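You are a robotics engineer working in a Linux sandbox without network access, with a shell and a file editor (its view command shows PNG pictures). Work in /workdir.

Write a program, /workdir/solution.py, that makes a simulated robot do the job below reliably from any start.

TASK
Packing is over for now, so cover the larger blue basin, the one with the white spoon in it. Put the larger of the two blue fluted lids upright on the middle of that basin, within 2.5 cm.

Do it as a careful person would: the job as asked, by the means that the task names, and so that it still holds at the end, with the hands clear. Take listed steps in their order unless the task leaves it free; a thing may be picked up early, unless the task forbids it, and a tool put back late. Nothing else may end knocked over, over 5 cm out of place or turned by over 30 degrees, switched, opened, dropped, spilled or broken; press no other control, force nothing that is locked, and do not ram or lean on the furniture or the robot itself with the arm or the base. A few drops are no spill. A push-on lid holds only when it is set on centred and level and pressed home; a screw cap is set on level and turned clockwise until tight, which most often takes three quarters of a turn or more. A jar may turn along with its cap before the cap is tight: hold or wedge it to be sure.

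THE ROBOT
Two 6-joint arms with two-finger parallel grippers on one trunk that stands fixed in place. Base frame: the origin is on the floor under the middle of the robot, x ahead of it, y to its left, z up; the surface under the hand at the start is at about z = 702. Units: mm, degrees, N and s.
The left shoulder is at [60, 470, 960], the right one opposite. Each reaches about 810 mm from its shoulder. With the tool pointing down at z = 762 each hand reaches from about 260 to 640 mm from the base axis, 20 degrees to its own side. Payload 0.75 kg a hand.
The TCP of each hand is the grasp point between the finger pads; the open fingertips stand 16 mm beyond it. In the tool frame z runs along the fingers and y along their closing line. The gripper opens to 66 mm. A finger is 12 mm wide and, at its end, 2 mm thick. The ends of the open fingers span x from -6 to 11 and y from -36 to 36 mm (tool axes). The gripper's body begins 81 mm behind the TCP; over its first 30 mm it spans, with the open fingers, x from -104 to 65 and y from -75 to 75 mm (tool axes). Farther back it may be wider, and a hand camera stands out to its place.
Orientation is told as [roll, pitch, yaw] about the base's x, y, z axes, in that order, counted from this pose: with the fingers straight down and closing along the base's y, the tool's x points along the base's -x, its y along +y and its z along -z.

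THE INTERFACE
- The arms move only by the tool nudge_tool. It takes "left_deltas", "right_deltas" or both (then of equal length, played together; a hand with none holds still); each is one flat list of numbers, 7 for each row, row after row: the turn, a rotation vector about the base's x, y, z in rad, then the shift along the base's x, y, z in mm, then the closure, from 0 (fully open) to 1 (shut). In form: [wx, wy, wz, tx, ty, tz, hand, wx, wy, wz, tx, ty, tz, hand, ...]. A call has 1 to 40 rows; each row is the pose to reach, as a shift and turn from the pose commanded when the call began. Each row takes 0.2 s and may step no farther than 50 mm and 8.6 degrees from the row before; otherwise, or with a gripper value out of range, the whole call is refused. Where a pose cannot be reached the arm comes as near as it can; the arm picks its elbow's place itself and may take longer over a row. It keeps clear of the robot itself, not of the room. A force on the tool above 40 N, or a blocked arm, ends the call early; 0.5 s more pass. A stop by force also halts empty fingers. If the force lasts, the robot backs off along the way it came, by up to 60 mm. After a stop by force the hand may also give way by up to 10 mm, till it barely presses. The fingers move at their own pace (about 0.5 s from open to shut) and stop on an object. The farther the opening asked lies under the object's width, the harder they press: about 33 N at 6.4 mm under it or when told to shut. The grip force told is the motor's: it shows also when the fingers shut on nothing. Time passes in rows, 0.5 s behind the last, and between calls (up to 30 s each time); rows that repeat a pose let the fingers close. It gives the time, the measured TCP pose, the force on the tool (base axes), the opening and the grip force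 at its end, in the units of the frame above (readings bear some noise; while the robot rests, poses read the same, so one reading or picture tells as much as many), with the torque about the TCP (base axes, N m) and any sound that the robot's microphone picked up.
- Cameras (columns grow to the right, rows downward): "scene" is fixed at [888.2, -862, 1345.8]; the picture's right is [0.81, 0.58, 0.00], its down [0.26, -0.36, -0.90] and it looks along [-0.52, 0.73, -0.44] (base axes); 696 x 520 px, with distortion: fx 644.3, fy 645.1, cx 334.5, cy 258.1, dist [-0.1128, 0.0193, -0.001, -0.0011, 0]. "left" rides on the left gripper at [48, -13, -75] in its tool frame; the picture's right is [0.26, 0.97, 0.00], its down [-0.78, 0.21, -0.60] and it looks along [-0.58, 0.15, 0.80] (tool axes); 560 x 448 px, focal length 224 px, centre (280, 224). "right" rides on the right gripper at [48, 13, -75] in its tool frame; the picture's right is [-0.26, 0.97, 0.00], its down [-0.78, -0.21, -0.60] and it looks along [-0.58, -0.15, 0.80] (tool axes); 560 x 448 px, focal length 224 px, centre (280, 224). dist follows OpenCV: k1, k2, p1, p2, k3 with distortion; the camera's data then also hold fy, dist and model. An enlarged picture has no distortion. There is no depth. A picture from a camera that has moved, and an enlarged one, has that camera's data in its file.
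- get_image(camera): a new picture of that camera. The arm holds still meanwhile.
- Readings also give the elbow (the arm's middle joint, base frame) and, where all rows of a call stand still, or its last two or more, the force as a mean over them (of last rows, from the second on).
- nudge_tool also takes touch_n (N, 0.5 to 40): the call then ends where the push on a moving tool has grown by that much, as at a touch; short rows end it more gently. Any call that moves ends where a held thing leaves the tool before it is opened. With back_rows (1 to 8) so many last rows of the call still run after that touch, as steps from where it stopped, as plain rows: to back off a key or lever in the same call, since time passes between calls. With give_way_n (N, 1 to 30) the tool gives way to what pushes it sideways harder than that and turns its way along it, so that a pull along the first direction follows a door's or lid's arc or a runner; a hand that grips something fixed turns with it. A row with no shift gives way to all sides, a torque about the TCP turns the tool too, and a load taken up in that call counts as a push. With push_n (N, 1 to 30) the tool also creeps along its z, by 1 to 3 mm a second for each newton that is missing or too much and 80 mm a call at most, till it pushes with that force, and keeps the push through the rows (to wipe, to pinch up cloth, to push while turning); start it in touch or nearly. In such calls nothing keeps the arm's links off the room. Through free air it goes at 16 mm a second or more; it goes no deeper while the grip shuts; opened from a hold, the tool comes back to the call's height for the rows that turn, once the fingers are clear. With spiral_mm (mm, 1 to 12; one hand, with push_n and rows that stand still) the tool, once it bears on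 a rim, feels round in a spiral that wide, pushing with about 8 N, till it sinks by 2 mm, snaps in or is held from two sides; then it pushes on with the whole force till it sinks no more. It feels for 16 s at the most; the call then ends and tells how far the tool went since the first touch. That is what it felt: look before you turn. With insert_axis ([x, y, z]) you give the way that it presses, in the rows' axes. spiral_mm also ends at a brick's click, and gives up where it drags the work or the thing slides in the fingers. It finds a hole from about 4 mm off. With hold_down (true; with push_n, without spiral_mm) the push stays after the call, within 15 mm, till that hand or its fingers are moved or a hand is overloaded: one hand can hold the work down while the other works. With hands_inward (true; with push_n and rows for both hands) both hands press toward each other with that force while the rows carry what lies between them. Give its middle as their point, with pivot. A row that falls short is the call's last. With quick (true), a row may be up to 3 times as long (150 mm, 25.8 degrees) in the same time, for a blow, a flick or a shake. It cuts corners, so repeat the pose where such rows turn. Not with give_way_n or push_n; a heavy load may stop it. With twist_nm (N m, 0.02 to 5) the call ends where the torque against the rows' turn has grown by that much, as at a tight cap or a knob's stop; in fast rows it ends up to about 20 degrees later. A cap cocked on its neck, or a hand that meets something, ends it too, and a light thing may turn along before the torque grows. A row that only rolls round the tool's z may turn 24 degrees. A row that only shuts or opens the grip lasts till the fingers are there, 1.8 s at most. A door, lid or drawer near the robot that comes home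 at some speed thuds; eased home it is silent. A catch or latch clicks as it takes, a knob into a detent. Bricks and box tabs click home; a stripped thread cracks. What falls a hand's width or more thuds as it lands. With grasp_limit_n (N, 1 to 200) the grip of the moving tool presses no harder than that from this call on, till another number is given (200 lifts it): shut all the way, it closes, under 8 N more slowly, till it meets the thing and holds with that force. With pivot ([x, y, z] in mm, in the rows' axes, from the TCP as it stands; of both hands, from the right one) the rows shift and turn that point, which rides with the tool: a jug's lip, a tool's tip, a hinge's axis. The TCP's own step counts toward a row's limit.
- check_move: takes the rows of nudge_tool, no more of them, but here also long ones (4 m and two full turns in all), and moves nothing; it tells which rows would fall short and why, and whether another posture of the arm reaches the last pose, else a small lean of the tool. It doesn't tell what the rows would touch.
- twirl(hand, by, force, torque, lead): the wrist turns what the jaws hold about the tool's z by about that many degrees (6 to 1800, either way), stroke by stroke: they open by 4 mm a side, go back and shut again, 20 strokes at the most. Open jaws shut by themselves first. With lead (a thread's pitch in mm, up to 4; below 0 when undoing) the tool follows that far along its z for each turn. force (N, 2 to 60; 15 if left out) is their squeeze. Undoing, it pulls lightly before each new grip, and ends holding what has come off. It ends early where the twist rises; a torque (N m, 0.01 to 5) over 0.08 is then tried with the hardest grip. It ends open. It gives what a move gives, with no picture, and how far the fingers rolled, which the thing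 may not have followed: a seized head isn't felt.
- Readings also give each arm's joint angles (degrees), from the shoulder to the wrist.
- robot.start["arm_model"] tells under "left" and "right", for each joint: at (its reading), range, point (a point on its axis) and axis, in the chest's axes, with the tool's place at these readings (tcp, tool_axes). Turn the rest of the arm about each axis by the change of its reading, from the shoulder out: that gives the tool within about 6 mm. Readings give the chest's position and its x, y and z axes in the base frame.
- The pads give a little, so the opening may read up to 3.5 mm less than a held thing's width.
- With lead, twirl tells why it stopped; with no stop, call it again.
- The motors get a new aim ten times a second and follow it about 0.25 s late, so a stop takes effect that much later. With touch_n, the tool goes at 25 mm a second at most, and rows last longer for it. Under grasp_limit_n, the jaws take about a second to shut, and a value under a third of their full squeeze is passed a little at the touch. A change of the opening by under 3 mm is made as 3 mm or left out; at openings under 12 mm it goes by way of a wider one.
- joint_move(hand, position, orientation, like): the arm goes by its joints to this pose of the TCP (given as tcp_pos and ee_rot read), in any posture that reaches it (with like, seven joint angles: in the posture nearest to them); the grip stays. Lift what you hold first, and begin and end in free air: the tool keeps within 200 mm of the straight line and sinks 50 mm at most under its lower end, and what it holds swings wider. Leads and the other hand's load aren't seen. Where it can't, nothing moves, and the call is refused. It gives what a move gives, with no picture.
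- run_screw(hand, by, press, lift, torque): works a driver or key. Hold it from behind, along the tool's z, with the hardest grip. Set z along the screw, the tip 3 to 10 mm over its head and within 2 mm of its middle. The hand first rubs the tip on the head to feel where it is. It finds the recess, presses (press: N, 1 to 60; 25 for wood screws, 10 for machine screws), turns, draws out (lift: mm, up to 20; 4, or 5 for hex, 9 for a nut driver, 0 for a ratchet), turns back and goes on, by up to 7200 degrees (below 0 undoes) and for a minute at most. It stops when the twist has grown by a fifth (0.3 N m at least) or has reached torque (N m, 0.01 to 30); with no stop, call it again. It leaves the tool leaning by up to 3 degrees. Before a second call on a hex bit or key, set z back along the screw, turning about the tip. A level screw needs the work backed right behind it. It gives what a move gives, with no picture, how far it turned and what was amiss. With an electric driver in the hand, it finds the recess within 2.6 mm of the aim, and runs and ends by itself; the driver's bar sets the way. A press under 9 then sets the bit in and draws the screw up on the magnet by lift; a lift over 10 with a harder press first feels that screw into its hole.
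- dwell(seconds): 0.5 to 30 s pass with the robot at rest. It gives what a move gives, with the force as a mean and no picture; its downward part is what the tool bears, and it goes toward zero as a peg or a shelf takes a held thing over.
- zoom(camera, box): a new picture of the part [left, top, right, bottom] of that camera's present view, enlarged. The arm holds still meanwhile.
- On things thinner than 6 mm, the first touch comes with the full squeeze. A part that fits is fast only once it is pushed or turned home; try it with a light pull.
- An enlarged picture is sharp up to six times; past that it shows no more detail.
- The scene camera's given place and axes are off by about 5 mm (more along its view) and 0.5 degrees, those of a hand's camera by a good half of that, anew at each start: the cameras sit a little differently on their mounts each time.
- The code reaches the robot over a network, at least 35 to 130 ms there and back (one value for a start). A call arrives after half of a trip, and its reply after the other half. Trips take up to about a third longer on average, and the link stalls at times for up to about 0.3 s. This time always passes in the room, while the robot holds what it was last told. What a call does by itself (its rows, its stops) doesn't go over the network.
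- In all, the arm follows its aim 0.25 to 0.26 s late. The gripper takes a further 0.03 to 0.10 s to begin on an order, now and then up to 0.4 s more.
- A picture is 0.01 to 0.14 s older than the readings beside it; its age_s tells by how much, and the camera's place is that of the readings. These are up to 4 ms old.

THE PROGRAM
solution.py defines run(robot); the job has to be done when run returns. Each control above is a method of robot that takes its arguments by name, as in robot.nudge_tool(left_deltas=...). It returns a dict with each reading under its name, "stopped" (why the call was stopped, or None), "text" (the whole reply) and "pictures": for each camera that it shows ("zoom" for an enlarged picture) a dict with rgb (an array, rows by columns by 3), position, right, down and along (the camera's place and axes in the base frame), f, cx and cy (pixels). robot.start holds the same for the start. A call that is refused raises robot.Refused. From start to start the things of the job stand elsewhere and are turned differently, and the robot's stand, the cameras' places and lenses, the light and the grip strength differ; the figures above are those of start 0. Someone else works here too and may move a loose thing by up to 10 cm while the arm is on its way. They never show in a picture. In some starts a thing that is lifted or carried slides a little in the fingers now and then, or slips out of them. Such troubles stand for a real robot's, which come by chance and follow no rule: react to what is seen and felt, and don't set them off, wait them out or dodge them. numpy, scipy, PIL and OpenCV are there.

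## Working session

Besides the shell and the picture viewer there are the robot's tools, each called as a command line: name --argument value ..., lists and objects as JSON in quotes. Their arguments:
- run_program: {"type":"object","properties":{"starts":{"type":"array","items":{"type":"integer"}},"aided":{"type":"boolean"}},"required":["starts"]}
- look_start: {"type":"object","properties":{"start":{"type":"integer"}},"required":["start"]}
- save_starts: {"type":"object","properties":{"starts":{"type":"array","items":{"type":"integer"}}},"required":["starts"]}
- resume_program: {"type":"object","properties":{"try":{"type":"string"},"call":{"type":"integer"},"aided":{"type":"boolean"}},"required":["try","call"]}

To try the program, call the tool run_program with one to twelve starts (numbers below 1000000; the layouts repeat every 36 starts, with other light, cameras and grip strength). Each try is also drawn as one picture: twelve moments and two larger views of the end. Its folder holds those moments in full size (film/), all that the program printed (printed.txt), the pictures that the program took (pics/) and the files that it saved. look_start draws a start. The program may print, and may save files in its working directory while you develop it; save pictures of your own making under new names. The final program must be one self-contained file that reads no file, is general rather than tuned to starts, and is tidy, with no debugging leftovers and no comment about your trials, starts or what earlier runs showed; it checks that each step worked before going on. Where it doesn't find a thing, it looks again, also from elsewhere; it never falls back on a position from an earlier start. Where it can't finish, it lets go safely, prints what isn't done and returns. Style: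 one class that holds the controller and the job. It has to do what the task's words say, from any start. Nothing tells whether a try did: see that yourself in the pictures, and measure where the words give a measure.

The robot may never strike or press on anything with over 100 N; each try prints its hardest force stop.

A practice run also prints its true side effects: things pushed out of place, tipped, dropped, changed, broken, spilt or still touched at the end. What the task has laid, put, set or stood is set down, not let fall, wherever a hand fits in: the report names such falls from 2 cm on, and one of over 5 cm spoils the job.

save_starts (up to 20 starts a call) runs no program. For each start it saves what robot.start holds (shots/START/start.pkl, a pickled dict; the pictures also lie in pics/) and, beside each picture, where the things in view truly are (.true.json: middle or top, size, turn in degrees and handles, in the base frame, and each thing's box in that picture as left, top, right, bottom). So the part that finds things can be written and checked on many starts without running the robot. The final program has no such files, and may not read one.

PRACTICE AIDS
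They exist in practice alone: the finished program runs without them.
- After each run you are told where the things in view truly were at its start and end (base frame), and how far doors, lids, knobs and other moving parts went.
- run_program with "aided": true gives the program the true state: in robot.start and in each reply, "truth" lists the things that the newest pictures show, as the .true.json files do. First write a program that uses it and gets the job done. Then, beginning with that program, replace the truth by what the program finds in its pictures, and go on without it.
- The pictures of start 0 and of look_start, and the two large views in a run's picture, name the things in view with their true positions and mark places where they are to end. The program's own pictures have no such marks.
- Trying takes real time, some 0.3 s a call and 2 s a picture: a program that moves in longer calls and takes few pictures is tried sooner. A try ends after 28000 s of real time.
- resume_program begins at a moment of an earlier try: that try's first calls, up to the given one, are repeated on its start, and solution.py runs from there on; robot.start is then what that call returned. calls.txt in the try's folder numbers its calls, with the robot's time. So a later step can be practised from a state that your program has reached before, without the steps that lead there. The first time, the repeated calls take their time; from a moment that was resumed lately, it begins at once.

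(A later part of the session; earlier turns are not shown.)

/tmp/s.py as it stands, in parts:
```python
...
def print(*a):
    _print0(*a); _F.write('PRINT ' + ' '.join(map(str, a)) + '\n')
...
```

run_program --starts '[0,3,7,11,21,33]' --aided true

```text
start 0: the program ran to its end; ended at 398 s after 217 calls; force stops 0; side effects: none; picture: runs/008_start0/film.png
truly, at the start (base frame, mm): large fluted lid middle [329.0, 133.0, 726.0], turned -90.0 degrees; large serving basin middle [390.0, -127.0, 743.0], turned -90.0 degrees; serving spoon middle [363.0, -136.0, 747.0], turned 39.0 degrees; icing crumb middle [335.0, -122.0, 707.0], turned -92.0 degrees; broken biscuit middle [338.0, -95.0, 709.0], turned -92.0 degrees; ring biscuit middle [466.0, -133.0, 711.0], turned -92.0 degrees; icing crumb middle [320.0, -98.0, 707.0], turned -92.0 degrees; icing crumb middle [321.0, -88.0, 707.0], turned -92.0 degrees; icing crumb middle [342.0, -77.0, 708.0], turned -93.0 degrees; icing crumb middle [326.0, -77.0, 708.0], turned -92.0 degrees; ring biscuit middle [467.0, -94.0, 712.0], turned -92.0 degrees; crumpled film bag middle [633.0, 317.0, 710.0], its own corners [[592.0, 263.0, 710.0], [661.0, 256.0, 711.0], [673.0, 366.0, 709.0], [603.0, 373.0, 709.0]], 100% lying open; taped biscuit carton middle [706.0, 11.0, 822.0], turned -88.0 degrees
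truly, at the end (base frame, mm): large fluted lid middle [385.0, -132.0, 802.0], turned -93.0 degrees; large serving basin middle [387.0, -133.0, 743.0], turned -93.0 degrees; serving spoon middle [377.0, -138.0, 743.0], turned 41.0 degrees; taped biscuit carton middle [706.0, 11.0, 822.0], turned -88.0 degrees
Starting afresh, since the left arm was stopped: stopped in row 6 (left hand): the held thing left the tool; the commanded pose is now the measured one.
Starting afresh, since the right arm was stopped: stopped in row 10 (right hand): the held thing left the tool; the commanded pose is now the measured one.
Starting afresh, since the left arm was stopped: stopped in row 8 (left hand): the held thing left the tool; the commanded pose is now the measured one.
Done: the large lid lies on the middle of the large basin.

start 3: the program ran to its end; ended at 231 s after 122 calls; force stops 0; side effects: none; picture: runs/008_start3/film.png
truly, at the start (base frame, mm): large fluted lid middle [336.0, 272.0, 726.0], turned -90.0 degrees; large serving basin middle [340.0, -157.0, 743.0], turned -90.0 degrees; serving spoon middle [313.0, -166.0, 747.0], turned 39.0 degrees; icing crumb middle [276.0, -107.0, 708.0], turned -92.0 degrees; broken biscuit middle [288.0, -125.0, 709.0], turned -92.0 degrees; icing crumb middle [285.0, -152.0, 707.0], turned -92.0 degrees; crumpled film bag middle [583.0, 318.0, 710.0], its own corners [[542.0, 263.0, 710.0], [611.0, 256.0, 711.0], [623.0, 366.0, 709.0], [553.0, 373.0, 709.0]], 100% lying open; ring biscuit middle [417.0, -124.0, 712.0], turned -92.0 degrees; ring biscuit middle [416.0, -163.0, 711.0], turned -92.0 degrees; taped biscuit carton middle [656.0, 11.0, 822.0], turned -88.0 degrees
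truly, at the end (base frame, mm): large fluted lid middle [335.0, -149.0, 809.0], turned -93.0 degrees; large serving basin middle [340.0, -157.0, 743.0], turned -90.0 degrees; taped biscuit carton middle [656.0, 11.0, 822.0], turned -88.0 degrees; crumpled film bag middle [583.0, 318.0, 710.0], its own corners [[542.0, 263.0, 710.0], [611.0, 256.0, 711.0], [623.0, 366.0, 709.0], [553.0, 373.0, 709.0]], 100% lying open; four-ring packet middle [503.0, 677.0, 714.0], turned -97.0 degrees
Starting afresh, since the lid is no longer where it was.
Starting afresh, since things are no longer where they were.
Done: the large lid lies on the middle of the large basin.

start 7: the program ran to its end; ended at 94 s after 58 calls; force stops 0; side effects: none; picture: runs/008_start7/film.png
truly, at the start (base frame, mm): large fluted lid middle [424.0, 198.0, 726.0], turned -90.0 degrees; large serving basin middle [440.0, -18.0, 743.0], turned -90.0 degrees; serving spoon middle [413.0, -27.0, 747.0], turned 39.0 degrees; icing crumb middle [385.0, -13.0, 707.0], turned -92.0 degrees; icing crumb middle [423.0, -62.0, 706.0], turned -92.0 degrees; icing crumb middle [370.0, 11.0, 707.0], turned -92.0 degrees; broken biscuit middle [388.0, 14.0, 709.0], turned -92.0 degrees; icing crumb middle [371.0, 21.0, 707.0], turned -92.0 degrees; icing crumb middle [376.0, 32.0, 708.0], turned -92.0 degrees; icing crumb middle [392.0, 32.0, 708.0], turned -93.0 degrees; ring biscuit middle [516.0, -24.0, 711.0], turned -92.0 degrees; ring biscuit middle [517.0, 15.0, 712.0], turned -92.0 degrees; crumpled film bag middle [683.0, 267.0, 710.0], its own corners [[642.0, 213.0, 710.0], [711.0, 206.0, 711.0], [723.0, 316.0, 709.0], [653.0, 323.0, 709.0]], 100% lying open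; taped biscuit carton middle [756.0, -39.0, 822.0], turned -88.0 degrees
truly, at the end (base frame, mm): large fluted lid middle [440.0, -16.0, 807.0], turned -90.0 degrees; large serving basin middle [440.0, -18.0, 743.0], turned -90.0 degrees; taped biscuit carton middle [756.0, -39.0, 822.0], turned -88.0 degrees
Done: the large lid lies on the middle of the large basin.

start 11: the program ran to its end; ended at 93 s after 55 calls; force stops 0; side effects: none; picture: runs/008_start11/film.png
truly, at the start (base frame, mm): large fluted lid middle [305.0, -81.0, 726.0], turned -90.0 degrees; large serving basin middle [390.0, -321.0, 743.0], turned -90.0 degrees; serving spoon middle [363.0, -330.0, 747.0], turned 39.0 degrees; icing crumb middle [373.0, -365.0, 706.0], turned -92.0 degrees; icing crumb middle [335.0, -316.0, 707.0], turned -92.0 degrees; broken biscuit middle [338.0, -289.0, 709.0], turned -92.0 degrees; icing crumb middle [320.0, -292.0, 707.0], turned -92.0 degrees; ring biscuit middle [466.0, -327.0, 711.0], turned -92.0 degrees; icing crumb middle [321.0, -282.0, 707.0], turned -92.0 degrees; icing crumb middle [342.0, -271.0, 708.0], turned -93.0 degrees; icing crumb middle [326.0, -271.0, 708.0], turned -92.0 degrees; ring biscuit middle [467.0, -288.0, 712.0], turned -92.0 degrees; taped biscuit carton middle [706.0, -89.0, 822.0], turned -88.0 degrees
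truly, at the end (base frame, mm): large fluted lid middle [390.0, -321.0, 806.0], turned -88.0 degrees; large serving basin middle [390.0, -321.0, 743.0], turned -90.0 degrees; serving spoon middle [375.0, -327.0, 745.0], turned 45.0 degrees; four-ring packet middle [553.0, 577.0, 714.0], turned -97.0 degrees; full carrier bag middle [497.0, 675.0, 731.0], turned -102.0 degrees; taped biscuit carton middle [706.0, -89.0, 822.0], turned -88.0 degrees
Done: the large lid lies on the middle of the large basin.

start 21: the program ran to its end; ended at 562 s after 245 calls; force stops 0; side effects: none; picture: runs/008_start21/film.png
truly, at the start (base frame, mm): large fluted lid middle [381.0, 81.0, 726.0], turned -90.0 degrees; large serving basin middle [390.0, -194.0, 743.0], turned -90.0 degrees; serving spoon middle [363.0, -203.0, 747.0], turned 39.0 degrees; ring biscuit middle [466.0, -200.0, 711.0], turned -92.0 degrees; icing crumb middle [373.0, -238.0, 706.0], turned -92.0 degrees; ring biscuit middle [467.0, -161.0, 712.0], turned -92.0 degrees; broken biscuit middle [338.0, -162.0, 709.0], turned -92.0 degrees; icing crumb middle [326.0, -144.0, 708.0], turned -92.0 degrees; taped biscuit carton middle [706.0, 11.0, 822.0], turned -88.0 degrees; crumpled film bag middle [633.0, 317.0, 710.0], its own corners [[592.0, 263.0, 710.0], [661.0, 256.0, 711.0], [673.0, 366.0, 709.0], [603.0, 373.0, 709.0]], 100% lying open
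truly, at the end (base frame, mm): large fluted lid middle [378.0, -188.0, 806.0], turned -90.0 degrees; large serving basin middle [386.0, -189.0, 743.0], turned -90.0 degrees; serving spoon middle [368.0, -195.0, 746.0], turned 43.0 degrees; taped biscuit carton middle [706.0, 11.0, 822.0], turned -88.0 degrees
Starting afresh, since the lid is no longer where it was.
Starting afresh, since the lid is no longer where it was.
Starting afresh, since the lid is no longer where it was.
Starting afresh, since the lid is no longer where it was.
Starting afresh, since the large lid was not found.
Starting afresh, since the lid is no longer where it was.
Starting afresh, since the lid is no longer where it was.
Done: the large lid lies on the middle of the large basin.

start 33: the program ran to its end; ended at 357 s after 189 calls; force stops 1, the hardest at 40 N; side effects: none; picture: runs/008_start33/film.png
truly, at the start (base frame, mm): large fluted lid middle [272.0, 405.0, 726.0], turned -90.0 degrees; large serving basin middle [340.0, 64.0, 743.0], turned -90.0 degrees; serving spoon middle [313.0, 55.0, 747.0], turned 39.0 degrees; icing crumb middle [285.0, 69.0, 707.0], turned -92.0 degrees; broken biscuit middle [288.0, 96.0, 709.0], turned -92.0 degrees; icing crumb middle [270.0, 93.0, 707.0], turned -92.0 degrees; icing crumb middle [271.0, 103.0, 707.0], turned -92.0 degrees; icing crumb middle [276.0, 114.0, 708.0], turned -92.0 degrees; icing crumb middle [292.0, 114.0, 708.0], turned -93.0 degrees; ring biscuit middle [416.0, 58.0, 711.0], turned -92.0 degrees; ring biscuit middle [417.0, 97.0, 712.0], turned -92.0 degrees; four-ring packet middle [503.0, 627.0, 714.0], turned -97.0 degrees; full carrier bag middle [447.0, 725.0, 731.0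], turned -102.0 degrees; taped biscuit carton middle [656.0, -39.0, 822.0], turned -88.0 degrees; small fluted lid middle [630.0, 653.0, 730.0], turned -93.0 degrees; rubber scrap middle [685.0, 467.0, 709.0], turned -90.0 degrees
truly, at the end (base frame, mm): large fluted lid middle [342.0, 61.0, 806.0], turned -92.0 degrees; large serving basin middle [341.0, 64.0, 743.0], turned -90.0 degrees; taped biscuit carton middle [656.0, -39.0, 822.0], turned -88.0 degrees; crumpled film bag middle [583.0, 268.0, 710.0], its own corners [[542.0, 213.0, 710.0], [611.0, 206.0, 711.0], [623.0, 316.0, 709.0], [553.0, 323.0, 709.0]], 100% lying open
truly, parts that move: kitchen cleaner bottle trigger turns from 0 (shut) to 20 (open) degrees: -0 at the start, -0 to -0 on the way, -0 at the end
Starting afresh, since the left arm was stopped: stopped in row 8 (left hand): the held thing left the tool; the commanded pose is now the measured one.
Starting afresh, since the left arm was stopped: stopped in row 1 (left hand): the force on the tool passed its limit at 40 N (the readings are from after the stop); the commanded pose is now the measured one.
Done: the large lid lies on the middle of the large basin.
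```

```bash
cd /workdir && cat > dev/tr.py <<'E'
"""python3 tr.py run [from to]: compact trace; keeps only the best fit per view and shape"""
import sys,re,glob
d=glob.glob(f'/workdir/runs/{sys.argv[1]}')[0]
L=open(d+'/trace.txt').read().split('\n'); out=[]; best={}
for l in L:
    m=re.match(r'  fit (v\d+) (\w+) .* sh ([\d.]+) n (\d+) sp \S+ in ([\d.]+)',l)
    if m:
        k=m[1],m[2]; sc=int(m[4])*(.5+float(m[5]))
        if k in best:
            if sc>best[k][0]: out[best[k][1]]=l; best[k]=(sc,best[k][1])
        else: best[k]=(sc,len(out)); out.append(l)
    elif l.startswith('look') and ' scene' not in l or l.startswith(('> check_hold','< check_hold','> see_','> feel','> covered','> keep','< keep','< shift')): 
        if l.startswith('look') and '-l' in sys.argv: out.append(l)
    else: out.append(re.sub(r'\[\s+','[',re.sub(r'(?<=\S) +',' ',l)).replace("glide ",""))
a=[int(x) for x in sys.argv[2:] if x.lstrip('-').isdigit()] or [0,9999]
for i,l in enumerate(out):
    if a[0]<=i<a[1]: print(i,re.sub(r'(?<=\S) +',' ',l)[:175])
E
python3 dev/tr.py 008_start0 0 125
```

```text
0 > find ['basin', '', '']
1 look v0 scene t 0.0
2     left to [340. 440. 1030.] way [-29.9 244.6 40.2] err [1.6 0.3 -3.2] [1. -0.7 0.2] F [14.2, -3.2, 2.7] op 66.0 
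3     right to [388. -114. 1012.] way [12. 68.8 68.9] err [-0.7 -3. 4.5] [0.1 -1.8 -0.3] F [-2.9, -2.5, 1.5] op 66.0 
4   fit v3 basin [ 393.7 -138.8 707.1] yaw -0.5 tilt [-1.9 -0.6] d 6.7 sh 0.99 n 140 sp 0.6 in 1.00
5 < see_basin [390.8 -129.1 706.3] yaw -0.5 tilt [-0. -0.] op 66.0 66.0
6 < find [390.8 -129.1 706.3] yaw -0.5 tilt [-0. -0.] op 66.0 66.0
7 > find ['lid', '', '']
8 look v4 scene t 11.0
9     right to [340. -440. 1030.] way [-48.7 -329. 22.5] err [1.7 2.6 -7.7] [0.1 0.8 0.3] F [10.9, 1.7, 1.4] op 66.0 
10     left to [318. 152. 1012.] way [-18.4 -288.5 -21. ] err [-4. -0.4 5.2] [-0.2 -0.3 -0.2] F [-9.8, 13.6, -6.7] op 66.0 
11   fit v7 lid [328.9 120.2 698.6] yaw -2.1 tilt [-2. -1.] d 33.8 sh 0.99 n 176 sp 0.5 in 0.74
12 < see_lid [323.4 130.9 697.6] yaw -2.2 tilt [-0. -0.] op 66.0 66.0
13 < find [323.4 130.9 697.6] yaw -2.2 tilt [-0. -0.] op 66.0 66.0
14 < covered op 66.0 66.0
15 > shift_lid []
16 PLAN left yaw -60 lean 0 end [317. 75.9 702. ] yaw -0.5 tilt [0. 0.]
17 > pick ['left', '']
18     left to [324.8 128.3 979.6] way [2.8 -24.1 -27.2] err [1.1 -0.4 0.5] [-0.3 0.2 0. ] F [1.0, -0.7, 7.0] op 66.0 
19   fit v8 lid [324.6 130.5 698.1] yaw -2.1 tilt [ 0.3 -0.1] d 4.1 sh 0.98 n 155 sp 0.5 in 0.78
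20 < see_lid [324.3 129.2 698.1] yaw -2.1 tilt [0. -0.] op 66.0 66.0
21 > close_in ['left', 'lid', '', '', '']
22     left to [325.7 126.6 860.1] way [2. -2.1 -119. ] err [2.5 -0.2 0.6] [-0. 0.2 0.1] F [2.1, -2.8, 6.8] op 66.0 
23   fit v9 lid [325.2 129.6 698. ] yaw -2.1 tilt [0. 0.3] d 1.0 sh 0.96 n 122 sp 0.3 in 0.68
24     left to [327.5 126.8 795. ] way [4.3 0. -64.5] err [-0.2 -3.5 0.6] [-0.1 -0. 0.2] F [0.2, -1.8, 6.6] op 66.0 
25     left to [327.5 126.8 795. ] way [-0.2 -3.5 0.6] err [-0.1 1.6 -0.7] [-0. -0.1 -0.3] F [-9.1, 13.9, 2.3] op 66.0 
26   fit v10 lid [326.6 130. 697.7] yaw -2.0 tilt [-0. 0.1] d 0.8 sh 0.97 n 102 sp 0.2 in 0.68
27     left to [328.1 127.4 759.7] way [0.5 2.2 -36. ] err [0.2 -1.9 0.1] [0.2 0.2 -0.1] F [2.5, -3.5, 5.0] op 66.0 
28   fit v11 lid [327. 129.6 697.8] yaw -2.0 tilt [ 0.1 -0. ] d 0.6 sh 0.88 n 45 sp 0.3 in 0.60
29 < close_in [326.9 129.5 697.8] yaw -2.0 tilt [0. -0.] op 66.0 66.0
30     left to [328.4 126.9 759.8] way [0.5 -2.4 0.2] err [0.6 0.9 0.2] [-0.3 -0.2 -0.2] F [-8.3, 12.4, 4.1] op 66.0 
31     left to [328.4 126.9 750.8] way [0.6 0.9 -8.8] err [-0.1 -0.4 -2.3] [0. 0. 0.4] F [1.6, -2.3, 10.9] op 66.0 
32       creep [328.6 127.3 753. ] F [-1.1, -0.6, 15.3]
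33 < feel_down True op 65.8 66.0
34   fit v12 lid [328. 127.8 697.2] yaw -1.4 tilt [ 0.9 -0.1] d 1.1 sh 0.98 n 47 sp 0.4 in 0.21
35 < pick None op 25.0 66.0
36     left to [328.9 128.4 768.9] way [-1. 2.6 15.6] err [2.2 -3.1 6. ] [-0.9 -0.4 -0.4] F [8.8, -11.0, -9.3] op 25.0 
37     left to [328.9 128.4 768.9] way [2.2 -3.1 6. ] err [-1.8 2.1 0.3] [0.3 0.1 0.3] F [-1.5, 1.2, -10.4] op 25.0 
38   fit v13 lid [329.1 126.7 712.8] yaw -2.1 tilt [-0.1 0.1] d 0.5 sh 1.00 n 48 sp 0.4 in 0.21
39     left to [328.5 129. 800.1] way [-2.2 2.7 31.5] err [2.5 -1. 0.9] [-0.3 -0.3 -0.2] F [-5.4, 6.7, -1.0] op 0.0 stopped in row 6 (left hand): the held thing left the tool; th
40 PRINT Starting afresh, since the left arm was stopped: stopped in row 6 (left hand): the held thing left the tool; the commanded pose is now the measured one.
41     left to [326.2 132.3 899.5] way [-0.2 2.7 100. ] err [-0.8 1. 3.4] [-0.5 -0.3 -0.4] F [-0.5, -0.8, -9.6] op 66.0 
42 > find ['basin', '', '']
43     left to [327.1 132.1 940. ] way [0.1 0.8 43.9] err [-0.3 0.9 0.1] [0. -0. 0.1] F [-1.1, 0.1, -10.4] op 66.0 
44     left to [340. 440. 1030.] way [12.6 308.8 90.1] err [-1.1 0.8 -7.5] [0.7 0.7 0.5] F [-0.6, -1.4, -9.2] op 66.0 
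45     right to [390.8 -129.1 1012. ] way [54.8 313.6 -27.2] err [-3.4 -1.6 12.7] [0.8 -1.1 -0.2] F [-5.0, -4.3, 0.2] op 66.0 
46   fit v14 basin [ 391. -129.1 706.8] yaw -0.5 tilt [-0.1 -0.1] d 0.5 sh 0.99 n 136 sp 0.5 in 0.96
47 < see_basin [390.6 -128.7 706.8] yaw -0.5 tilt [-0. -0.] op 66.0 66.0
48 < find [390.6 -128.7 706.8] yaw -0.5 tilt [-0. -0.] op 66.0 66.0
49 > find ['lid', '', '']
50     right to [340. -440. 1030.] way [-54.2 -312.5 30.7] err [0.9 1.8 -9.4] [0.1 0.7 0.3] F [10.8, 2.6, 1.7] op 66.0 
51     left to [324.4 130.7 1012. ] way [-17.4 -309.3 -28.4] err [-0.4 1.1 9.1] [-1. -0.7 -0.2] F [-8.5, 12.3, -3.8] op 66.0 
52   fit v15 lid [322.8 131.2 698.3] yaw -1.9 tilt [ 0. -0.4] d 4.0 sh 0.99 n 166 sp 0.5 in 0.80
53 < see_lid [320.8 131.1 698.4] yaw -1.9 tilt [0. -0.] op 66.0 66.0
54 < find [320.8 131.1 698.4] yaw -1.9 tilt [0. -0.] op 66.0 66.0
55 < covered op 66.0 66.0
56 > shift_lid []
57 PLAN left yaw -60 lean 0 end [317. 76.3 702. ] yaw -0.5 tilt [0. 0.]
58 > pick ['left', '']
59     left to [322.2 128.4 980.4] way [-2.6 -1.2 -22.5] err [0.7 -0.1 -0. ] [-0.2 0.2 0.2] F [11.6, -15.3, 2.7] op 66.0 
60   fit v16 lid [321.3 130.8 698.4] yaw -1.9 tilt [-0. -0.] d 3.6 sh 1.00 n 156 sp 0.5 in 0.78
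61 < see_lid [321.1 130.9 698.4] yaw -1.9 tilt [-0. -0.] op 66.0 66.0
62 > close_in ['left', 'lid', '', '', '']
63     left to [322.5 128.2 860.4] way [1. -0.3 -120. ] err [2.7 -3.6 1.3] [-0.1 0.3 -0.2] F [2.0, -2.8, 5.9] op 66.0 
64     left to [322.5 128.2 860.4] way [2.7 -3.6 1.3] err [-0.7 0.1 -0.2] [0.1 -0.1 -0.1] F [-10.3, 13.0, 0.9] op 66.0 
65   fit v17 lid [322.1 131. 698. ] yaw -1.8 tilt [0.1 0.3] d 1.1 sh 0.96 n 122 sp 0.3 in 0.67
66     left to [324.5 128.1 795. ] way [1.3 0. -65.6] err [1.2 -1.4 -0.3] [0.1 0.2 -0. ] F [1.6, -2.9, 5.6] op 66.0 
67   fit v18 lid [323.6 131.1 697.7] yaw -1.8 tilt [-0.3 0.1] d 0.7 sh 0.96 n 101 sp 0.2 in 0.72
68     left to [325.1 128.9 759.7] way [1.8 -0.6 -35.6] err [-0.2 1.1 0.2] [-0.1 -0.2 0.1] F [-7.3, 9.2, 4.8] op 66.0 
69   fit v19 lid [323. 131.4 697.3] yaw -1.6 tilt [ 1.2 -0. ] d 0.9 sh 0.94 n 47 sp 0.3 in 0.40
70 < close_in [322.9 130. 697.2] yaw -1.6 tilt [0. -0.] op 66.0 66.0
71     left to [324.4 127.4 759.2] way [-0.9 -0.4 -0.3] err [0.4 -1. -0.4] [-0. -0.1 0.1] F [-9.8, 13.1, 4.3] op 66.0 
72     left to [324.4 127.4 750.2] way [0.4 -1. -9.4] err [-1.3 1.2 -3. ] [0.2 0. 0.1] F [-7.6, 10.3, 9.5] op 66.0 
73       creep [326.3 125.2 753.1] F [-5.9, 9.3, 12.8]
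74 < feel_down True op 66.0 66.0
75   fit v20 lid [324.1 127.6 695.2] yaw -1.2 tilt [-0.4 1.2] d 5.5 sh 0.86 n 42 sp 0.4 in 0.40
76 < pick None op 25.0 66.0
77     left to [326.3 125.2 768.1] way [-0.3 0.8 14.8] err [3.9 -4.6 7.2] [-1. -0.7 0. ] F [8.7, -12.5, -10.4] op 25.0 
78     left to [326.3 125.2 768.1] way [3.9 -4.6 7.2] err [-1.9 -0.2 0.6] [-0.1 0.2 0.1] F [-0.9, -0.1, -9.7] op 25.0 
79   fit v21 lid [325.7 127.8 711.4] yaw -1.5 tilt [ 0.1 -0.1] d 2.6 sh 0.98 n 48 sp 0.4 in 0.14
80     left to [325.5 127.8 800.8] way [-2.7 2.4 33.3] err [-0.6 0.1 -0.4] [-0. 0.1 -0.4] F [8.4, -10.8, -9.5] op 25.0 
81   fit v22 lid [323.7 129.9 744.8] yaw -1.2 tilt [ 0. -0.2] d 4.8 sh 0.96 n 47 sp 0.4 in 0.31
82     left to [319.6 74.1 801.1] way [-6.5 -53.6 -0.1] err [1.6 2.6 -1.5] [0.3 0.4 0.1] F [-8.3, 16.1, 1.2] op 25.0 
83   fit v23 lid [316.1 73.1 746.8] yaw -0.5 tilt [-0.3 -0.3] d 0.7 sh 1.00 n 49 sp 0.3 in 0.24
84 > set_down ['left', '']
85     left to [319.1 74.3 769.8] way [1.1 2.8 -32.8] err [0.1 -1.2 0.7] [-0. -0. 0.] F [1.3, -3.7, 4.7] op 25.0 
86   fit v24 lid [319.2 78.4 710.4] yaw -0.5 tilt [ 0.3 -0.1] d 1.9 sh 0.96 n 48 sp 0.4 in 0.24
87     left to [316.9 73.6 772.7] way [-2.1 -1.9 3.6] err [2.4 -1.8 3.9] [-0.5 -0.5 -0.1] F [10.1, -14.6, -8.3] op 25.0 
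88     left to [316.9 73.6 772.7] way [2.4 -1.8 3.9] err [-3.1 2. -2.1] [0.5 0.4 -0.2] F [-1.0, 0.8, -9.2] op 25.0 
89     left to [316.9 73.6 772.7] way [-3.1 2. -2.1] err [0.8 -1.9 1.1] [-0.2 -0.1 0.4] F [2.5, -3.5, 1.6] op 25.0 
90     left to [316.9 73.6 762.7] way [0.8 -1.9 -8.9] err [-0.8 1.6 -3.5] [0.3 0.2 -0.2] F [-8.1, 13.8, 4.7] op 25.0 
91       creep [317.3 71.4 764. ] F [-8.6, 12.7, 5.8]
92       creep [317.5 71.1 761.7] F [-6.8, 12.4, 4.9]
93       creep [318.3 70. 761.2] F [-4.1, 7.0, 4.9]
94       creep [317.8 70.1 758.7] F [-4.5, 7.5, 5.3]
95       creep [318. 70.2 756.2] F [-5.0, 8.9, 4.9]
96       creep [318.1 70. 755.8] F [-4.1, 7.4, 7.3]
97       creep [318.2 69.6 754.5] F [-4.7, 7.8, 5.7]
98       creep [318.2 69.4 753.7] F [-6.0, 11.8, 9.2]
99       creep [318.6 68.6 753.2] F [-4.3, 8.4, 14.1]
100 < feel_down True op 25.0 66.0
101     left to [319.2 71.7 853.5] way [-1.5 3.7 99.9] err [3.1 -1.5 6.6] [-1.1 -0.6 -0.7] F [1.7, -1.2, -9.2] op 65.8 
102 < set_down None op 65.8 66.0
103 > find ['basin', '', '']
104     left to [315.7 74.7 940. ] way [-0.4 1.5 93.1] err [-1.2 2.7 1.8] [-0.1 -0.1 0.1] F [-0.6, 0.8, -9.5] op 65.8 
105     left to [340. 440. 1030.] way [23.1 368. 91.8] err [-1.3 0.4 -10.1] [0.8 0.7 0.6] F [2.1, -1.8, -9.1] op 65.8 
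106     right to [390.6 -128.7 1012. ] way [54. 313.9 -29. ] err [-4. -3.1 10.1] [0.6 -0.6 -0.2] F [-14.0, -14.6, -6.8] op 66.0 
107   fit v25 basin [ 390.8 -128.7 706.6] yaw -0.5 tilt [-0.1 -0.2] d 0.3 sh 0.97 n 135 sp 0.5 in 0.95
108 < see_basin [389.9 -128. 706.6] yaw -0.5 tilt [-0. -0.] op 65.8 66.0
109 < find [389.9 -128. 706.6] yaw -0.5 tilt [-0. -0.] op 65.8 66.0
110 > find ['lid', '', '']
111     right to [340. -440. 1030.] way [-54.6 -314.4 28.1] err [0.2 1.1 -8.8] [-0. 0.9 -0.1] F [12.4, 2.7, 2.6] op 66.0 
112     left to [319.4 70.3 1012. ] way [-22.9 -369.8 -31.1] err [-0.7 -1.1 11.1] [-1.2 -0.5 -0.1] F [-11.8, 17.8, -7.0] op 65.8 
113   fit v26 lid [298.2 57.7 698.8] yaw -0.1 tilt [-1. 0.] d 24.9 sh 0.99 n 167 sp 0.5 in 0.72
114 < see_lid [298.4 63.2 698.6] yaw -0.1 tilt [-0. 0.] op 65.8 66.0
115 < find [298.4 63.2 698.6] yaw -0.1 tilt [-0. 0.] op 65.8 66.0
116 < covered op 65.8 66.0
117 > shift_lid []
118 PLAN right yaw 60 lean 14 end [389.9 -128. 789.6] yaw -0.5 tilt [-0. -0.]
119     left to [350. 343.2 1070. ] way [29.9 271.8 69.1] err [-1. 0.6 -6.2] [1.6 -1. -0.5] F [-11.7, -4.2, -4.9] op 65.8 
120     right to [361.2 -176.8 1065. ] way [22.7 265. 26.4] err [-4.2 -2.2 5.9] [0.2 -0.1 -0. ] F [-10.1, -9.7, -7.0] op 66.0 
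121   fit v27 basin [ 387.6 -128.1 706.3] yaw -0.5 tilt [0.2 0.1] d 9.4 sh 1.00 n 150 sp 0.7 in 0.96
122 < see_basin [388.3 -129.4 706.1] yaw -0.5 tilt [0. 0.] op 65.8 66.0
123 > close_in ['right', 'basin', '', '', '']
124     right to [375.5 -151.1 938.4] way [10.1 23.5 -120.7] err [4. 3.7 2.9] [0.4 -0.3 -0. ] F [1.5, 1.2, 6.7] op 66.0 
```

```bash
cd /workdir && python3 dev/tr.py 008_start0 125 400 | grep -v -E "see_|find|covered|close_in|340\. -?440" | cut -c1-150
```

```text
125     right to [375.5 -151.1 938.4] way [4. 3.7 2.9] err [-1.7 -1.1 -1.6] [-0.1 -0.1 0.2] F [-10.6, -8.6, -2.2] op 66.0 
126   fit v28 basin [ 387.6 -129.1 704.4] yaw 0.1 tilt [-0.1 0. ] d 1.9 sh 0.99 n 118 sp 0.4 in 0.76
128   fit v29 basin [ 407.9 -111.4 686.1] yaw 0.2 tilt [ 1.5 -1.8] d 32.5 sh 0.97 n 194 sp 1.5 in 0.68
129 > pick ['right', '']
130     right to [270. 14.2 974. ] way [-107.2 164.2 34. ] err [-0.2 -0.1 3.2] [0.2 0.6 0.3] F [-6.4, -16.9, -3.7] op 66.0 
131   fit v30 lid [307.3 67.3 703.4] yaw 2.0 tilt [ 0.2 -0.3] d 10.0 sh 0.95 n 148 sp 0.5 in 0.76
134     right to [292.9 41.9 862. ] way [22.7 27.6 -108.8] err [0.3 1.8 1.6] [0.3 -0.1 -0.1] F [-7.2, -14.4, 2.7] op 66.0 
135   fit v31 lid [304.5 65.1 702.8] yaw 2.3 tilt [0.2 0.3] d 1.8 sh 0.95 n 125 sp 0.3 in 0.75
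136     right to [299.7 54.1 798.7] way [7.1 14. -61.7] err [-0.6 2.4 -1.2] [-0.2 0.1 0.1] F [-7.4, -15.3, 3.2] op 66.0 
137   fit v32 lid [303.8 64.3 703.2] yaw 2.3 tilt [-0. -0.1] d 1.4 sh 1.00 n 50 sp 0.3 in 0.65
138     right to [302.1 61.4 765.2] way [1.8 9.7 -34.7] err [1.8 -0.5 1.2] [0.1 -0.1 -0.3] F [-6.4, -15.5, 4.0] op 66.0 
139     right to [302.1 61.4 765.2] way [1.8 -0.5 1.2] err [-0.5 2.8 3.6] [0.4 0.1 0.1] F [10.4, 21.8, -7.0] op 66.0 
140     right to [302.1 61.4 765.2] way [-0.5 2.8 3.6] err [0.5 -1.5 -1.1] [0. 0. -0.1] F [1.7, 2.8, -8.0] op 66.0 
141   fit v33 lid [303.8 63.8 702.9] yaw 2.5 tilt [0.1 0. ] d 8.6 sh 1.00 n 43 sp 0.2 in 0.49
143     right to [302.3 60.6 764.9] way [0.7 -2.3 -1.4] err [0.7 1.5 3. ] [-0.1 -0.2 0.1] F [8.6, 22.6, -6.6] op 66.0 
144     right to [302.3 60.6 764.9] way [0.7 1.5 3. ] err [-0.5 -3.3 -4.8] [-0.3 -0. 0. ] F [0.2, -0.4, -6.4] op 66.0 
145     right to [302.3 60.6 764.9] way [-0.5 -3.3 -4.8] err [0.5 2.5 3. ] [0.2 0.1 -0.2] F [9.0, 19.5, -5.8] op 66.0 
146     right to [302.3 60.6 764.9] way [0.5 2.5 3. ] err [-1.3 0.5 -0.7] [-0.1 -0. 0.4] F [-7.1, -16.4, 1.9] op 66.0 
147     right to [303.4 62.7 756.2] way [-0.2 2.6 -9.4] err [1.5 -2.5 -2.9] [-0.1 -0.1 -0.3] F [-5.6, -15.1, 5.6] op 66.0 
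148       creep [302.1 65.5 756.8] F [-5.9, -13.9, 5.7]
149       creep [302. 66.2 756.3] F [-1.7, -3.0, 4.1]
150       creep [301.5 65.8 752.8] F [-5.7, -12.4, 5.5]
151       creep [301.7 65.9 751.8] F [-7.3, -15.8, 6.6]
152       creep [301.8 66.4 751.7] F [-6.2, -15.4, 7.9]
153 < feel_down False op 65.8 66.0
154   fit v34 lid [301.8 67.2 702.8] yaw 2.5 tilt [-0. -0.1] d 0.4 sh 0.97 n 29 sp 0.4 in 0.56
155 < pick None op 65.8 25.0
156     right to [312.9 64.6 766.6] way [10.2 -3.6 15.1] err [-0.5 4.5 5.9] [0.9 -0.6 0.3] F [-0.5, 0.4, -8.7] op 25.0 
157     right to [312.9 64.6 766.6] way [-0.5 4.5 5.9] err [1. -0.9 1. ] [0. 0.2 -0.3] F [0.5, 1.5, -8.3] op 25.0 
158   fit v35 lid [311.1 64.4 716.8] yaw 3.0 tilt [ 0.1 -0.4] d 0.2 sh 0.97 n 29 sp 0.4 in 0.44
159     right to [313. 64.8 874.2] way [1.1 -0.7 108.6] err [-3. -2.3 -2.4] [-0.3 0.1 0. ] F [-1.3, -2.6, -7.1] op 25.0 
160   fit v36 lid [314.9 66.2 828.8] yaw 2.3 tilt [ 0.5 -0.1] d 0.5 sh 1.00 n 30 sp 0.4 in 0.44
161     right to [388.8 -127.6 873.2] way [72.8 -194.7 -3.4] err [41.5 -107.3 -4.2] [-0.6 0. -1.1] F [4.2, 4.8, 2.0] op 0.0 stopped in row 10 (right h
162 PRINT Starting afresh, since the right arm was stopped: stopped in row 10 (right hand): the held thing left the tool; the commanded pose is now th
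163     right to [335.3 -43.7 973.6] way [-11.8 -23.2 96.6] err [-2. -2.1 0.8] [0.1 -0.2 -0. ] F [1.7, 3.5, -6.8] op 66.0 
166     right to [387.6 -128.8 1012. ] way [50.1 -87.6 36.7] err [0.7 -1.6 3. ] [-0.4 -0.7 0.1] F [-12.6, -13.6, -5.8] op 66.0 
167   fit v37 basin [ 390.1 -129. 706.4] yaw -0.6 tilt [-0.2 -0. ] d 11.2 sh 0.91 n 129 sp 0.5 in 0.92
171     right to [328.6 -72. 1007.3] way [-58.3 55.2 -1.7] err [0.8 0.5 0.2] [0.3 0.2 0.1] F [11.6, 17.0, 3.7] op 66.0 
172   fit v38 lid [419.7 -88.5 790.3] yaw 44.8 tilt [-47. 13.3] d 2.8 sh 0.52 n 74 sp 1.4 in 0.21
174 look v39 scene t 226.0
176     left to [340. 27. 1012.] way [1.7 -410.8 -19.4] err [3.4 -1.2 8.4] [-0.5 -0. -0.1] F [-14.1, 22.9, -8.6] op 65.8 
177   fit v42 lid [336. 17.3 742. ] yaw 3.6 tilt [-34.4 -1.9] d 9.7 sh 0.88 n 115 sp 0.5 in 0.59
178   fit v42 basin [ 377.9 -131.5 700.1] yaw -2.0 tilt [0.2 0.2] d 14.1 sh 0.98 n 87 sp 1.5 in 0.84
182 > shift_lid []
183 PLAN left yaw -60 lean 0 end [317. 72.5 702. ] yaw -2.0 tilt [0. 0.]
184 > pick ['left', '']
185     left to [329. 174.4 975.6] way [-7.6 146.2 -28. ] err [-0.5 -1. -6. ] [0.1 0.4 -0.7] F [12.8, -9.1, 0.3] op 65.8 
186   fit v43 lid [346.7 22. 741.8] yaw 5.2 tilt [-33.3 -5.5] d 8.6 sh 0.86 n 134 sp 0.5 in 0.74
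187   fit v43 basin [ 395.1 -123.5 698.7] yaw -0.9 tilt [ 0.5 -2. ] d 18.7 sh 0.99 n 119 sp 1.1 in 0.91
190     left to [330.7 107.8 878.6] way [1.2 -67.6 -103. ] err [1.7 -0.5 2.3] [0.1 -0.1 0.1] F [-7.8, 8.8, 3.5] op 65.8 
191   fit v44 lid [340.1 21.2 742.3] yaw 5.0 tilt [-33.3 -3.1] d 2.5 sh 0.79 n 101 sp 0.3 in 0.61
192     left to [336.9 72.4 824.7] way [7.9 -35.9 -51.6] err [-1.3 -1.3 2.4] [-0.2 0.2 -0.1] F [-9.3, 10.3, 3.3] op 65.8 
193   fit v45 lid [340.7 21.2 741.7] yaw 4.8 tilt [-32.7 -2.5] d 0.8 sh 0.95 n 89 sp 0.2 in 0.65
194     left to [339.8 52.6 795.3] way [1.6 -21.1 -27. ] err [1.8 0.9 -0.8] [0.1 0.1 0.3] F [-9.0, 9.1, 5.5] op 65.8 
195     left to [339.8 52.6 795.3] way [1.8 0.9 -0.8] err [-0.5 -0.8 1.4] [-0.1 -0.7 0.1] F [-9.6, 10.1, 4.6] op 65.8 
196   fit v46 lid [341. 20.8 742.2] yaw 5.0 tilt [-32.6 -2.6] d 0.6 sh 1.00 n 51 sp 0.3 in 0.52
198     left to [340. 52.1 795.7] way [-0.3 -1.3 1.8] err [1.2 -1. 1. ] [-0.1 0.1 -0.2] F [11.4, -11.9, -8.7] op 65.8 
199     left to [340.4 46.7 787.3] way [1.6 -6.4 -7.4] err [-1.6 0.4 -3.6] [0.4 0.6 -0. ] F [-8.3, 11.4, 8.1] op 65.8 
200     left to [340.4 46.7 787.3] way [-1.6 0.4 -3.6] err [-0.9 1.6 -3.5] [0.4 -0.2 -0.1] F [-6.9, 9.4, 7.9] op 65.8 
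201     left to [340.4 46.7 787.3] way [-0.9 1.6 -3.5] err [-0.8 1.5 -3. ] [0.4 -0.3 -0.8] F [6.3, -7.4, 8.6] op 66.0 
202     left to [340.4 46.7 787.3] way [-0.8 1.5 -3. ] err [-0.7 1.3 -2.8] [0.4 -0.3 -0.9] F [5.1, -4.2, 11.7] op 66.0 
203     left to [340.4 46.7 787.3] way [-0.7 1.3 -2.8] err [-0.5 0.4 -2.3] [0. 0.4 0.5] F [0.6, 0.0, 11.9] op 66.0 
204     left to [340.4 46.7 787.3] way [-0.5 0.4 -2.3] err [-0.5 0.5 -2.1] [0.2 0.4 0.4] F [0.7, 1.7, 16.9] op 66.0 
205   fit v47 lid [339.5 12.8 741.7] yaw 3.6 tilt [-32.7 -2. ] d 7.6 sh 1.00 n 50 sp 0.3 in 0.43
206 < pick None op 25.0 66.0
207     left to [338. 52.7 802.7] way [0.9 7.8 15.5] err [0.1 -6.6 12.9] [-1.4 -0.5 0.3] F [8.0, -10.6, -8.5] op 25.0 
208     left to [338. 52.7 802.7] way [0.1 -6.6 12.9] err [1.2 -1.4 2.8] [-0.2 -0.3 0.1] F [-0.6, 0.5, -9.4] op 25.0 
209   fit v48 lid [339.9 22.7 754.2] yaw 4.7 tilt [-32.6 -2.2] d 0.5 sh 0.98 n 50 sp 0.3 in 0.46
210     left to [337.6 52.2 907.9] way [0.8 -1.9 108. ] err [-0.8 1.6 24.9] [0.2 0.4 0. ] F [4.3, -4.9, 1.4] op 0.0 stopped in row 8 (left hand): the 
211 PRINT Starting afresh, since the left arm was stopped: stopped in row 8 (left hand): the held thing left the tool; the commanded pose is now the m
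212     left to [332.9 104.4 966.8] way [-5.1 53.3 84.4] err [-1.1 -1.8 2. ] [-0.2 -0.2 -0.1] F [10.0, -11.4, -4.4] op 66.0 
215     right to [388. -125.1 1012. ] way [51.5 317.1 -28.7] err [-4.4 -2.6 11. ] [0.9 -1. 0.1] F [-13.1, -14.4, -7.1] op 66.0 
216   fit v49 basin [ 389.1 -135.3 706.4] yaw -3.3 tilt [ 0.1 -0. ] d 13.1 sh 0.97 n 134 sp 0.5 in 0.98
221     left to [342.1 19.1 1012. ] way [-0.7 -418. -25.4] err [1.4 1.1 9.5] [-0.4 -0.1 0. ] F [-14.3, 25.2, -9.8] op 66.0 
222   fit v50 lid [322.1 38.7 698.3] yaw 4.6 tilt [-0.7 1.9] d 28.3 sh 0.99 n 144 sp 0.5 in 0.81
226 > shift_lid []
227 PLAN right yaw 60 lean 14 end [388.9 -136. 789.5] yaw -3.3 tilt [0. -0.]
228     left to [350. 322.7 1070. ] way [9.3 304.7 67.5] err [-0.6 -0. -6.9] [1.4 -1.3 -0.2] F [1.7, -2.7, 5.6] op 66.0 
229     right to [357.8 -183.3 1064.9] way [21.4 259.1 26.2] err [-5.8 -3.6 6.4] [0.5 -0.4 -0.1] F [-9.1, -9.6, -5.5] op 66.0 
230   fit v51 basin [ 386.7 -136.6 705.9] yaw -3.3 tilt [-0. -0.] d 11.2 sh 0.99 n 149 sp 0.7 in 0.98
233     right to [372.7 -157.5 938.2] way [9.1 22.2 -120.3] err [4.3 3.8 2.5] [0.4 -0.3 -0. ] F [1.6, -0.1, 6.1] op 66.0 
234     right to [372.7 -157.5 938.2] way [4.3 3.8 2.5] err [-2.6 -0.2 -2.1] [-0.1 0.1 0. ] F [-8.9, -6.9, -1.2] op 66.0 
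235   fit v52 basin [ 386.1 -136.1 704.5] yaw -2.7 tilt [0. 0.] d 1.5 sh 0.97 n 116 sp 0.4 in 0.75
237   fit v53 basin [ 406.9 -120.1 687.5] yaw -2.6 tilt [ 1.4 -1.8] d 31.3 sh 0.98 n 196 sp 1.5 in 0.69
238 > pick ['right', '']
239     right to [307.9 -8.5 973.6] way [-67.4 148.8 33.3] err [0.9 -0.1 2.9] [-0.1 0.4 0.4] F [-7.2, -15.9, -4.7] op 66.0 
240   fit v54 lid [336.9 46.5 703.6] yaw 6.9 tilt [0. 0.] d 6.3 sh 0.85 n 130 sp 0.6 in 0.75
243     right to [326.3 21.1 862.6] way [19.3 29.5 -108.1] err [-1.6 0.1 -0.1] [-0.2 0.2 -0.2] F [-5.0, -6.2, 3.3] op 66.0 
244   fit v55 lid [336. 45.1 702.9] yaw 7.2 tilt [0.3 0.1] d 1.9 sh 0.96 n 127 sp 0.3 in 0.71
245     right to [331.6 33.2 798.7] way [3.7 12.2 -64. ] err [3.5 2.6 2.8] [0.4 -0.2 0.1] F [-8.1, -15.4, 4.8] op 66.0 
246     right to [331.6 33.2 798.7] way [3.5 2.6 2.8] err [-1.2 0.7 0.1] [0. 0.1 0. ] F [-9.6, -16.6, 2.3] op 66.0 
247   fit v56 lid [335.1 43.8 703.1] yaw 7.4 tilt [0. 0.] d 8.2 sh 0.98 n 50 sp 0.3 in 0.72
248     right to [333.9 40.6 765. ] way [1.1 8.1 -33.6] err [0.9 0.1 -0.5] [-0. -0.2 -0.3] F [-7.0, -14.6, 3.8] op 66.0 
249   fit v57 lid [334.8 43.6 703.1] yaw 7.4 tilt [ 0.2 -0.3] d 0.4 sh 1.00 n 43 sp 0.3 in 0.58
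251     right to [334.3 42.5 756.4] way [1.3 2. -9.1] err [0.7 -0.5 -1.1] [-0.2 0.1 0.3] F [-3.7, -9.6, 4.8] op 66.0 
252       creep [333.1 42.7 754.5] F [-6.4, -11.5, 5.4]
253       creep [333.5 43.3 753.4] F [-3.6, -8.5, 5.1]
254       creep [333.7 43.4 751.7] F [-4.1, -8.2, 6.4]
255       creep [333.7 43.6 751.6] F [-6.4, -14.6, 8.2]
256 < feel_down False op 66.0 66.0
257   fit v58 lid [334.6 45.8 703.1] yaw 8.3 tilt [0. 0.2] d 2.5 sh 0.94 n 29 sp 0.4 in 0.41
258 < pick None op 66.0 25.0
259     right to [333.7 66.5 767.2] way [-0.2 21.6 15.1] err [0.1 3.5 5.5] [0.6 -0.4 -0.3] F [-10.1, -20.9, 3.2] op 25.0 
260     right to [333.7 66.5 767.2] way [0.1 3.5 5.5] err [0.4 -1.9 -0.3] [0.1 0.3 0.2] F [-0.8, -3.8, -7.4] op 25.0 
261   fit v59 lid [334.3 69.2 719. ] yaw 7.6 tilt [-0.4 0.1] d 0.6 sh 1.00 n 30 sp 1.3 in 0.50
262     right to [333.5 66.3 874. ] way [0.2 -2.1 106.5] err [-3. -1.6 3.4] [0.4 -0.1 -0.1] F [3.1, 6.2, -7.9] op 25.0 
263   fit v60 lid [336.1 68.2 822. ] yaw 7.4 tilt [-0.2 -0.1] d 1.5 sh 1.00 n 30 sp 1.5 in 0.59
264     right to [386.5 -136.7 874.1] way [50. -204.6 3.5] err [1. 0.3 -8.4] [-0.8 -0. 0.4] F [10.3, 10.1, -4.0] op 25.0 
265     right to [386.5 -136.7 874.1] way [1. 0.3 -8.4] err [1.3 -1.3 0.9] [-0.1 0.2 -0.2] F [-7.2, -9.4, 1.9] op 25.0 
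266   fit v61 lid [ 384.1 -133.3 825.5] yaw -2.9 tilt [-0.3 -0.3] d 1.1 sh 0.73 n 22 sp 1.1 in 0.41
267   fit v62 basin [ 406.6 -119.3 687.5] yaw -2.4 tilt [ 1.5 -1.8] d 0.8 sh 0.96 n 115 sp 0.9 in 0.91
268     right to [386.5 -136.7 850.1] way [1.3 -1.3 -23.1] err [1.1 2.6 0.3] [0.6 -0.2 -0.2] F [1.1, 2.2, 5.6] op 25.0 
269   fit v63 lid [ 385.7 -138.3 800.6] yaw -3.0 tilt [-0.1 -0.4] d 1.4 sh 0.87 n 27 sp 0.4 in 0.59
270   fit v64 basin [ 406.5 -119.3 687.4] yaw -2.5 tilt [ 1.5 -1.8] d 0.8 sh 0.96 n 132 sp 0.9 in 0.92
271 > set_down ['right', '']
272     right to [386.5 -136.7 848.1] way [1.1 2.6 -1.7] err [-0.9 -3. -0.5] [-0.5 -0. 0.3] F [-7.3, -9.7, 1.9] op 25.0 
273     right to [386.5 -136.7 848.1] way [-0.9 -3. -0.5] err [-0.6 1.9 0.4] [0.2 -0.3 -0.3] F [10.2, 11.4, -6.9] op 25.0 
274   fit v65 lid [ 387.6 -137.5 798.7] yaw -3.2 tilt [ 0.6 -0.5] d 1.4 sh 0.81 n 25 sp 0.4 in 0.59
275     right to [386.5 -136.7 838.1] way [-0.6 1.9 -9.6] err [1.1 0.2 -0.4] [0. 0. -0.1] F [3.3, 1.4, 6.3] op 25.0 
276       creep [385.1 -136.6 836.3] F [1.1, -0.8, 6.2]
277       creep [385.3 -136.6 835.6] F [3.2, 1.0, 6.8]
278       creep [385. -136.9 833.4] F [4.2, 0.9, 7.8]
279       creep [385.4 -136.5 832.8] F [3.4, 2.0, 8.0]
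280       creep [385.5 -136.3 831.5] F [2.0, 1.0, 8.2]
281       creep [385.6 -136.1 831.3] F [-0.2, 1.3, 10.7]
282       creep [385.9 -135.6 831. ] F [1.0, -0.8, 12.1]
283 < feel_down True op 66.0 25.0
284     right to [369.8 -156.5 927.2] way [-15.5 -21.7 96.4] err [-4.4 0.7 1.5] [0.4 -0.1 -0.1] F [0.5, 1.7, -8.0] op 65.8 
285 < set_down None op 66.0 65.8
288     right to [386.1 -136.2 1012. ] way [11.1 20.6 84.1] err [1.8 -2.3 6.1] [0.3 -0.3 -0.4] F [-12.2, -13.8, -5.9] op 65.8 
289   fit v66 basin [ 387.4 -134.9 706.7] yaw -3.4 tilt [0. 0.] d 2.8 sh 0.98 n 137 sp 0.5 in 1.00
293   fit v67 lid [ 388.7 -133.1 782.1] yaw 176.4 tilt [ 0.4 -3. ] d 20.6 sh 0.76 n 118 sp 0.6 in 0.69
294   fit v67 basin [ 387.5 -134.9 706.7] yaw -3.4 tilt [0.2 0. ] d 0.2 sh 0.98 n 137 sp 0.5 in 1.00
298 PRINT Done: the large lid lies on the middle of the large basin.
299 
```

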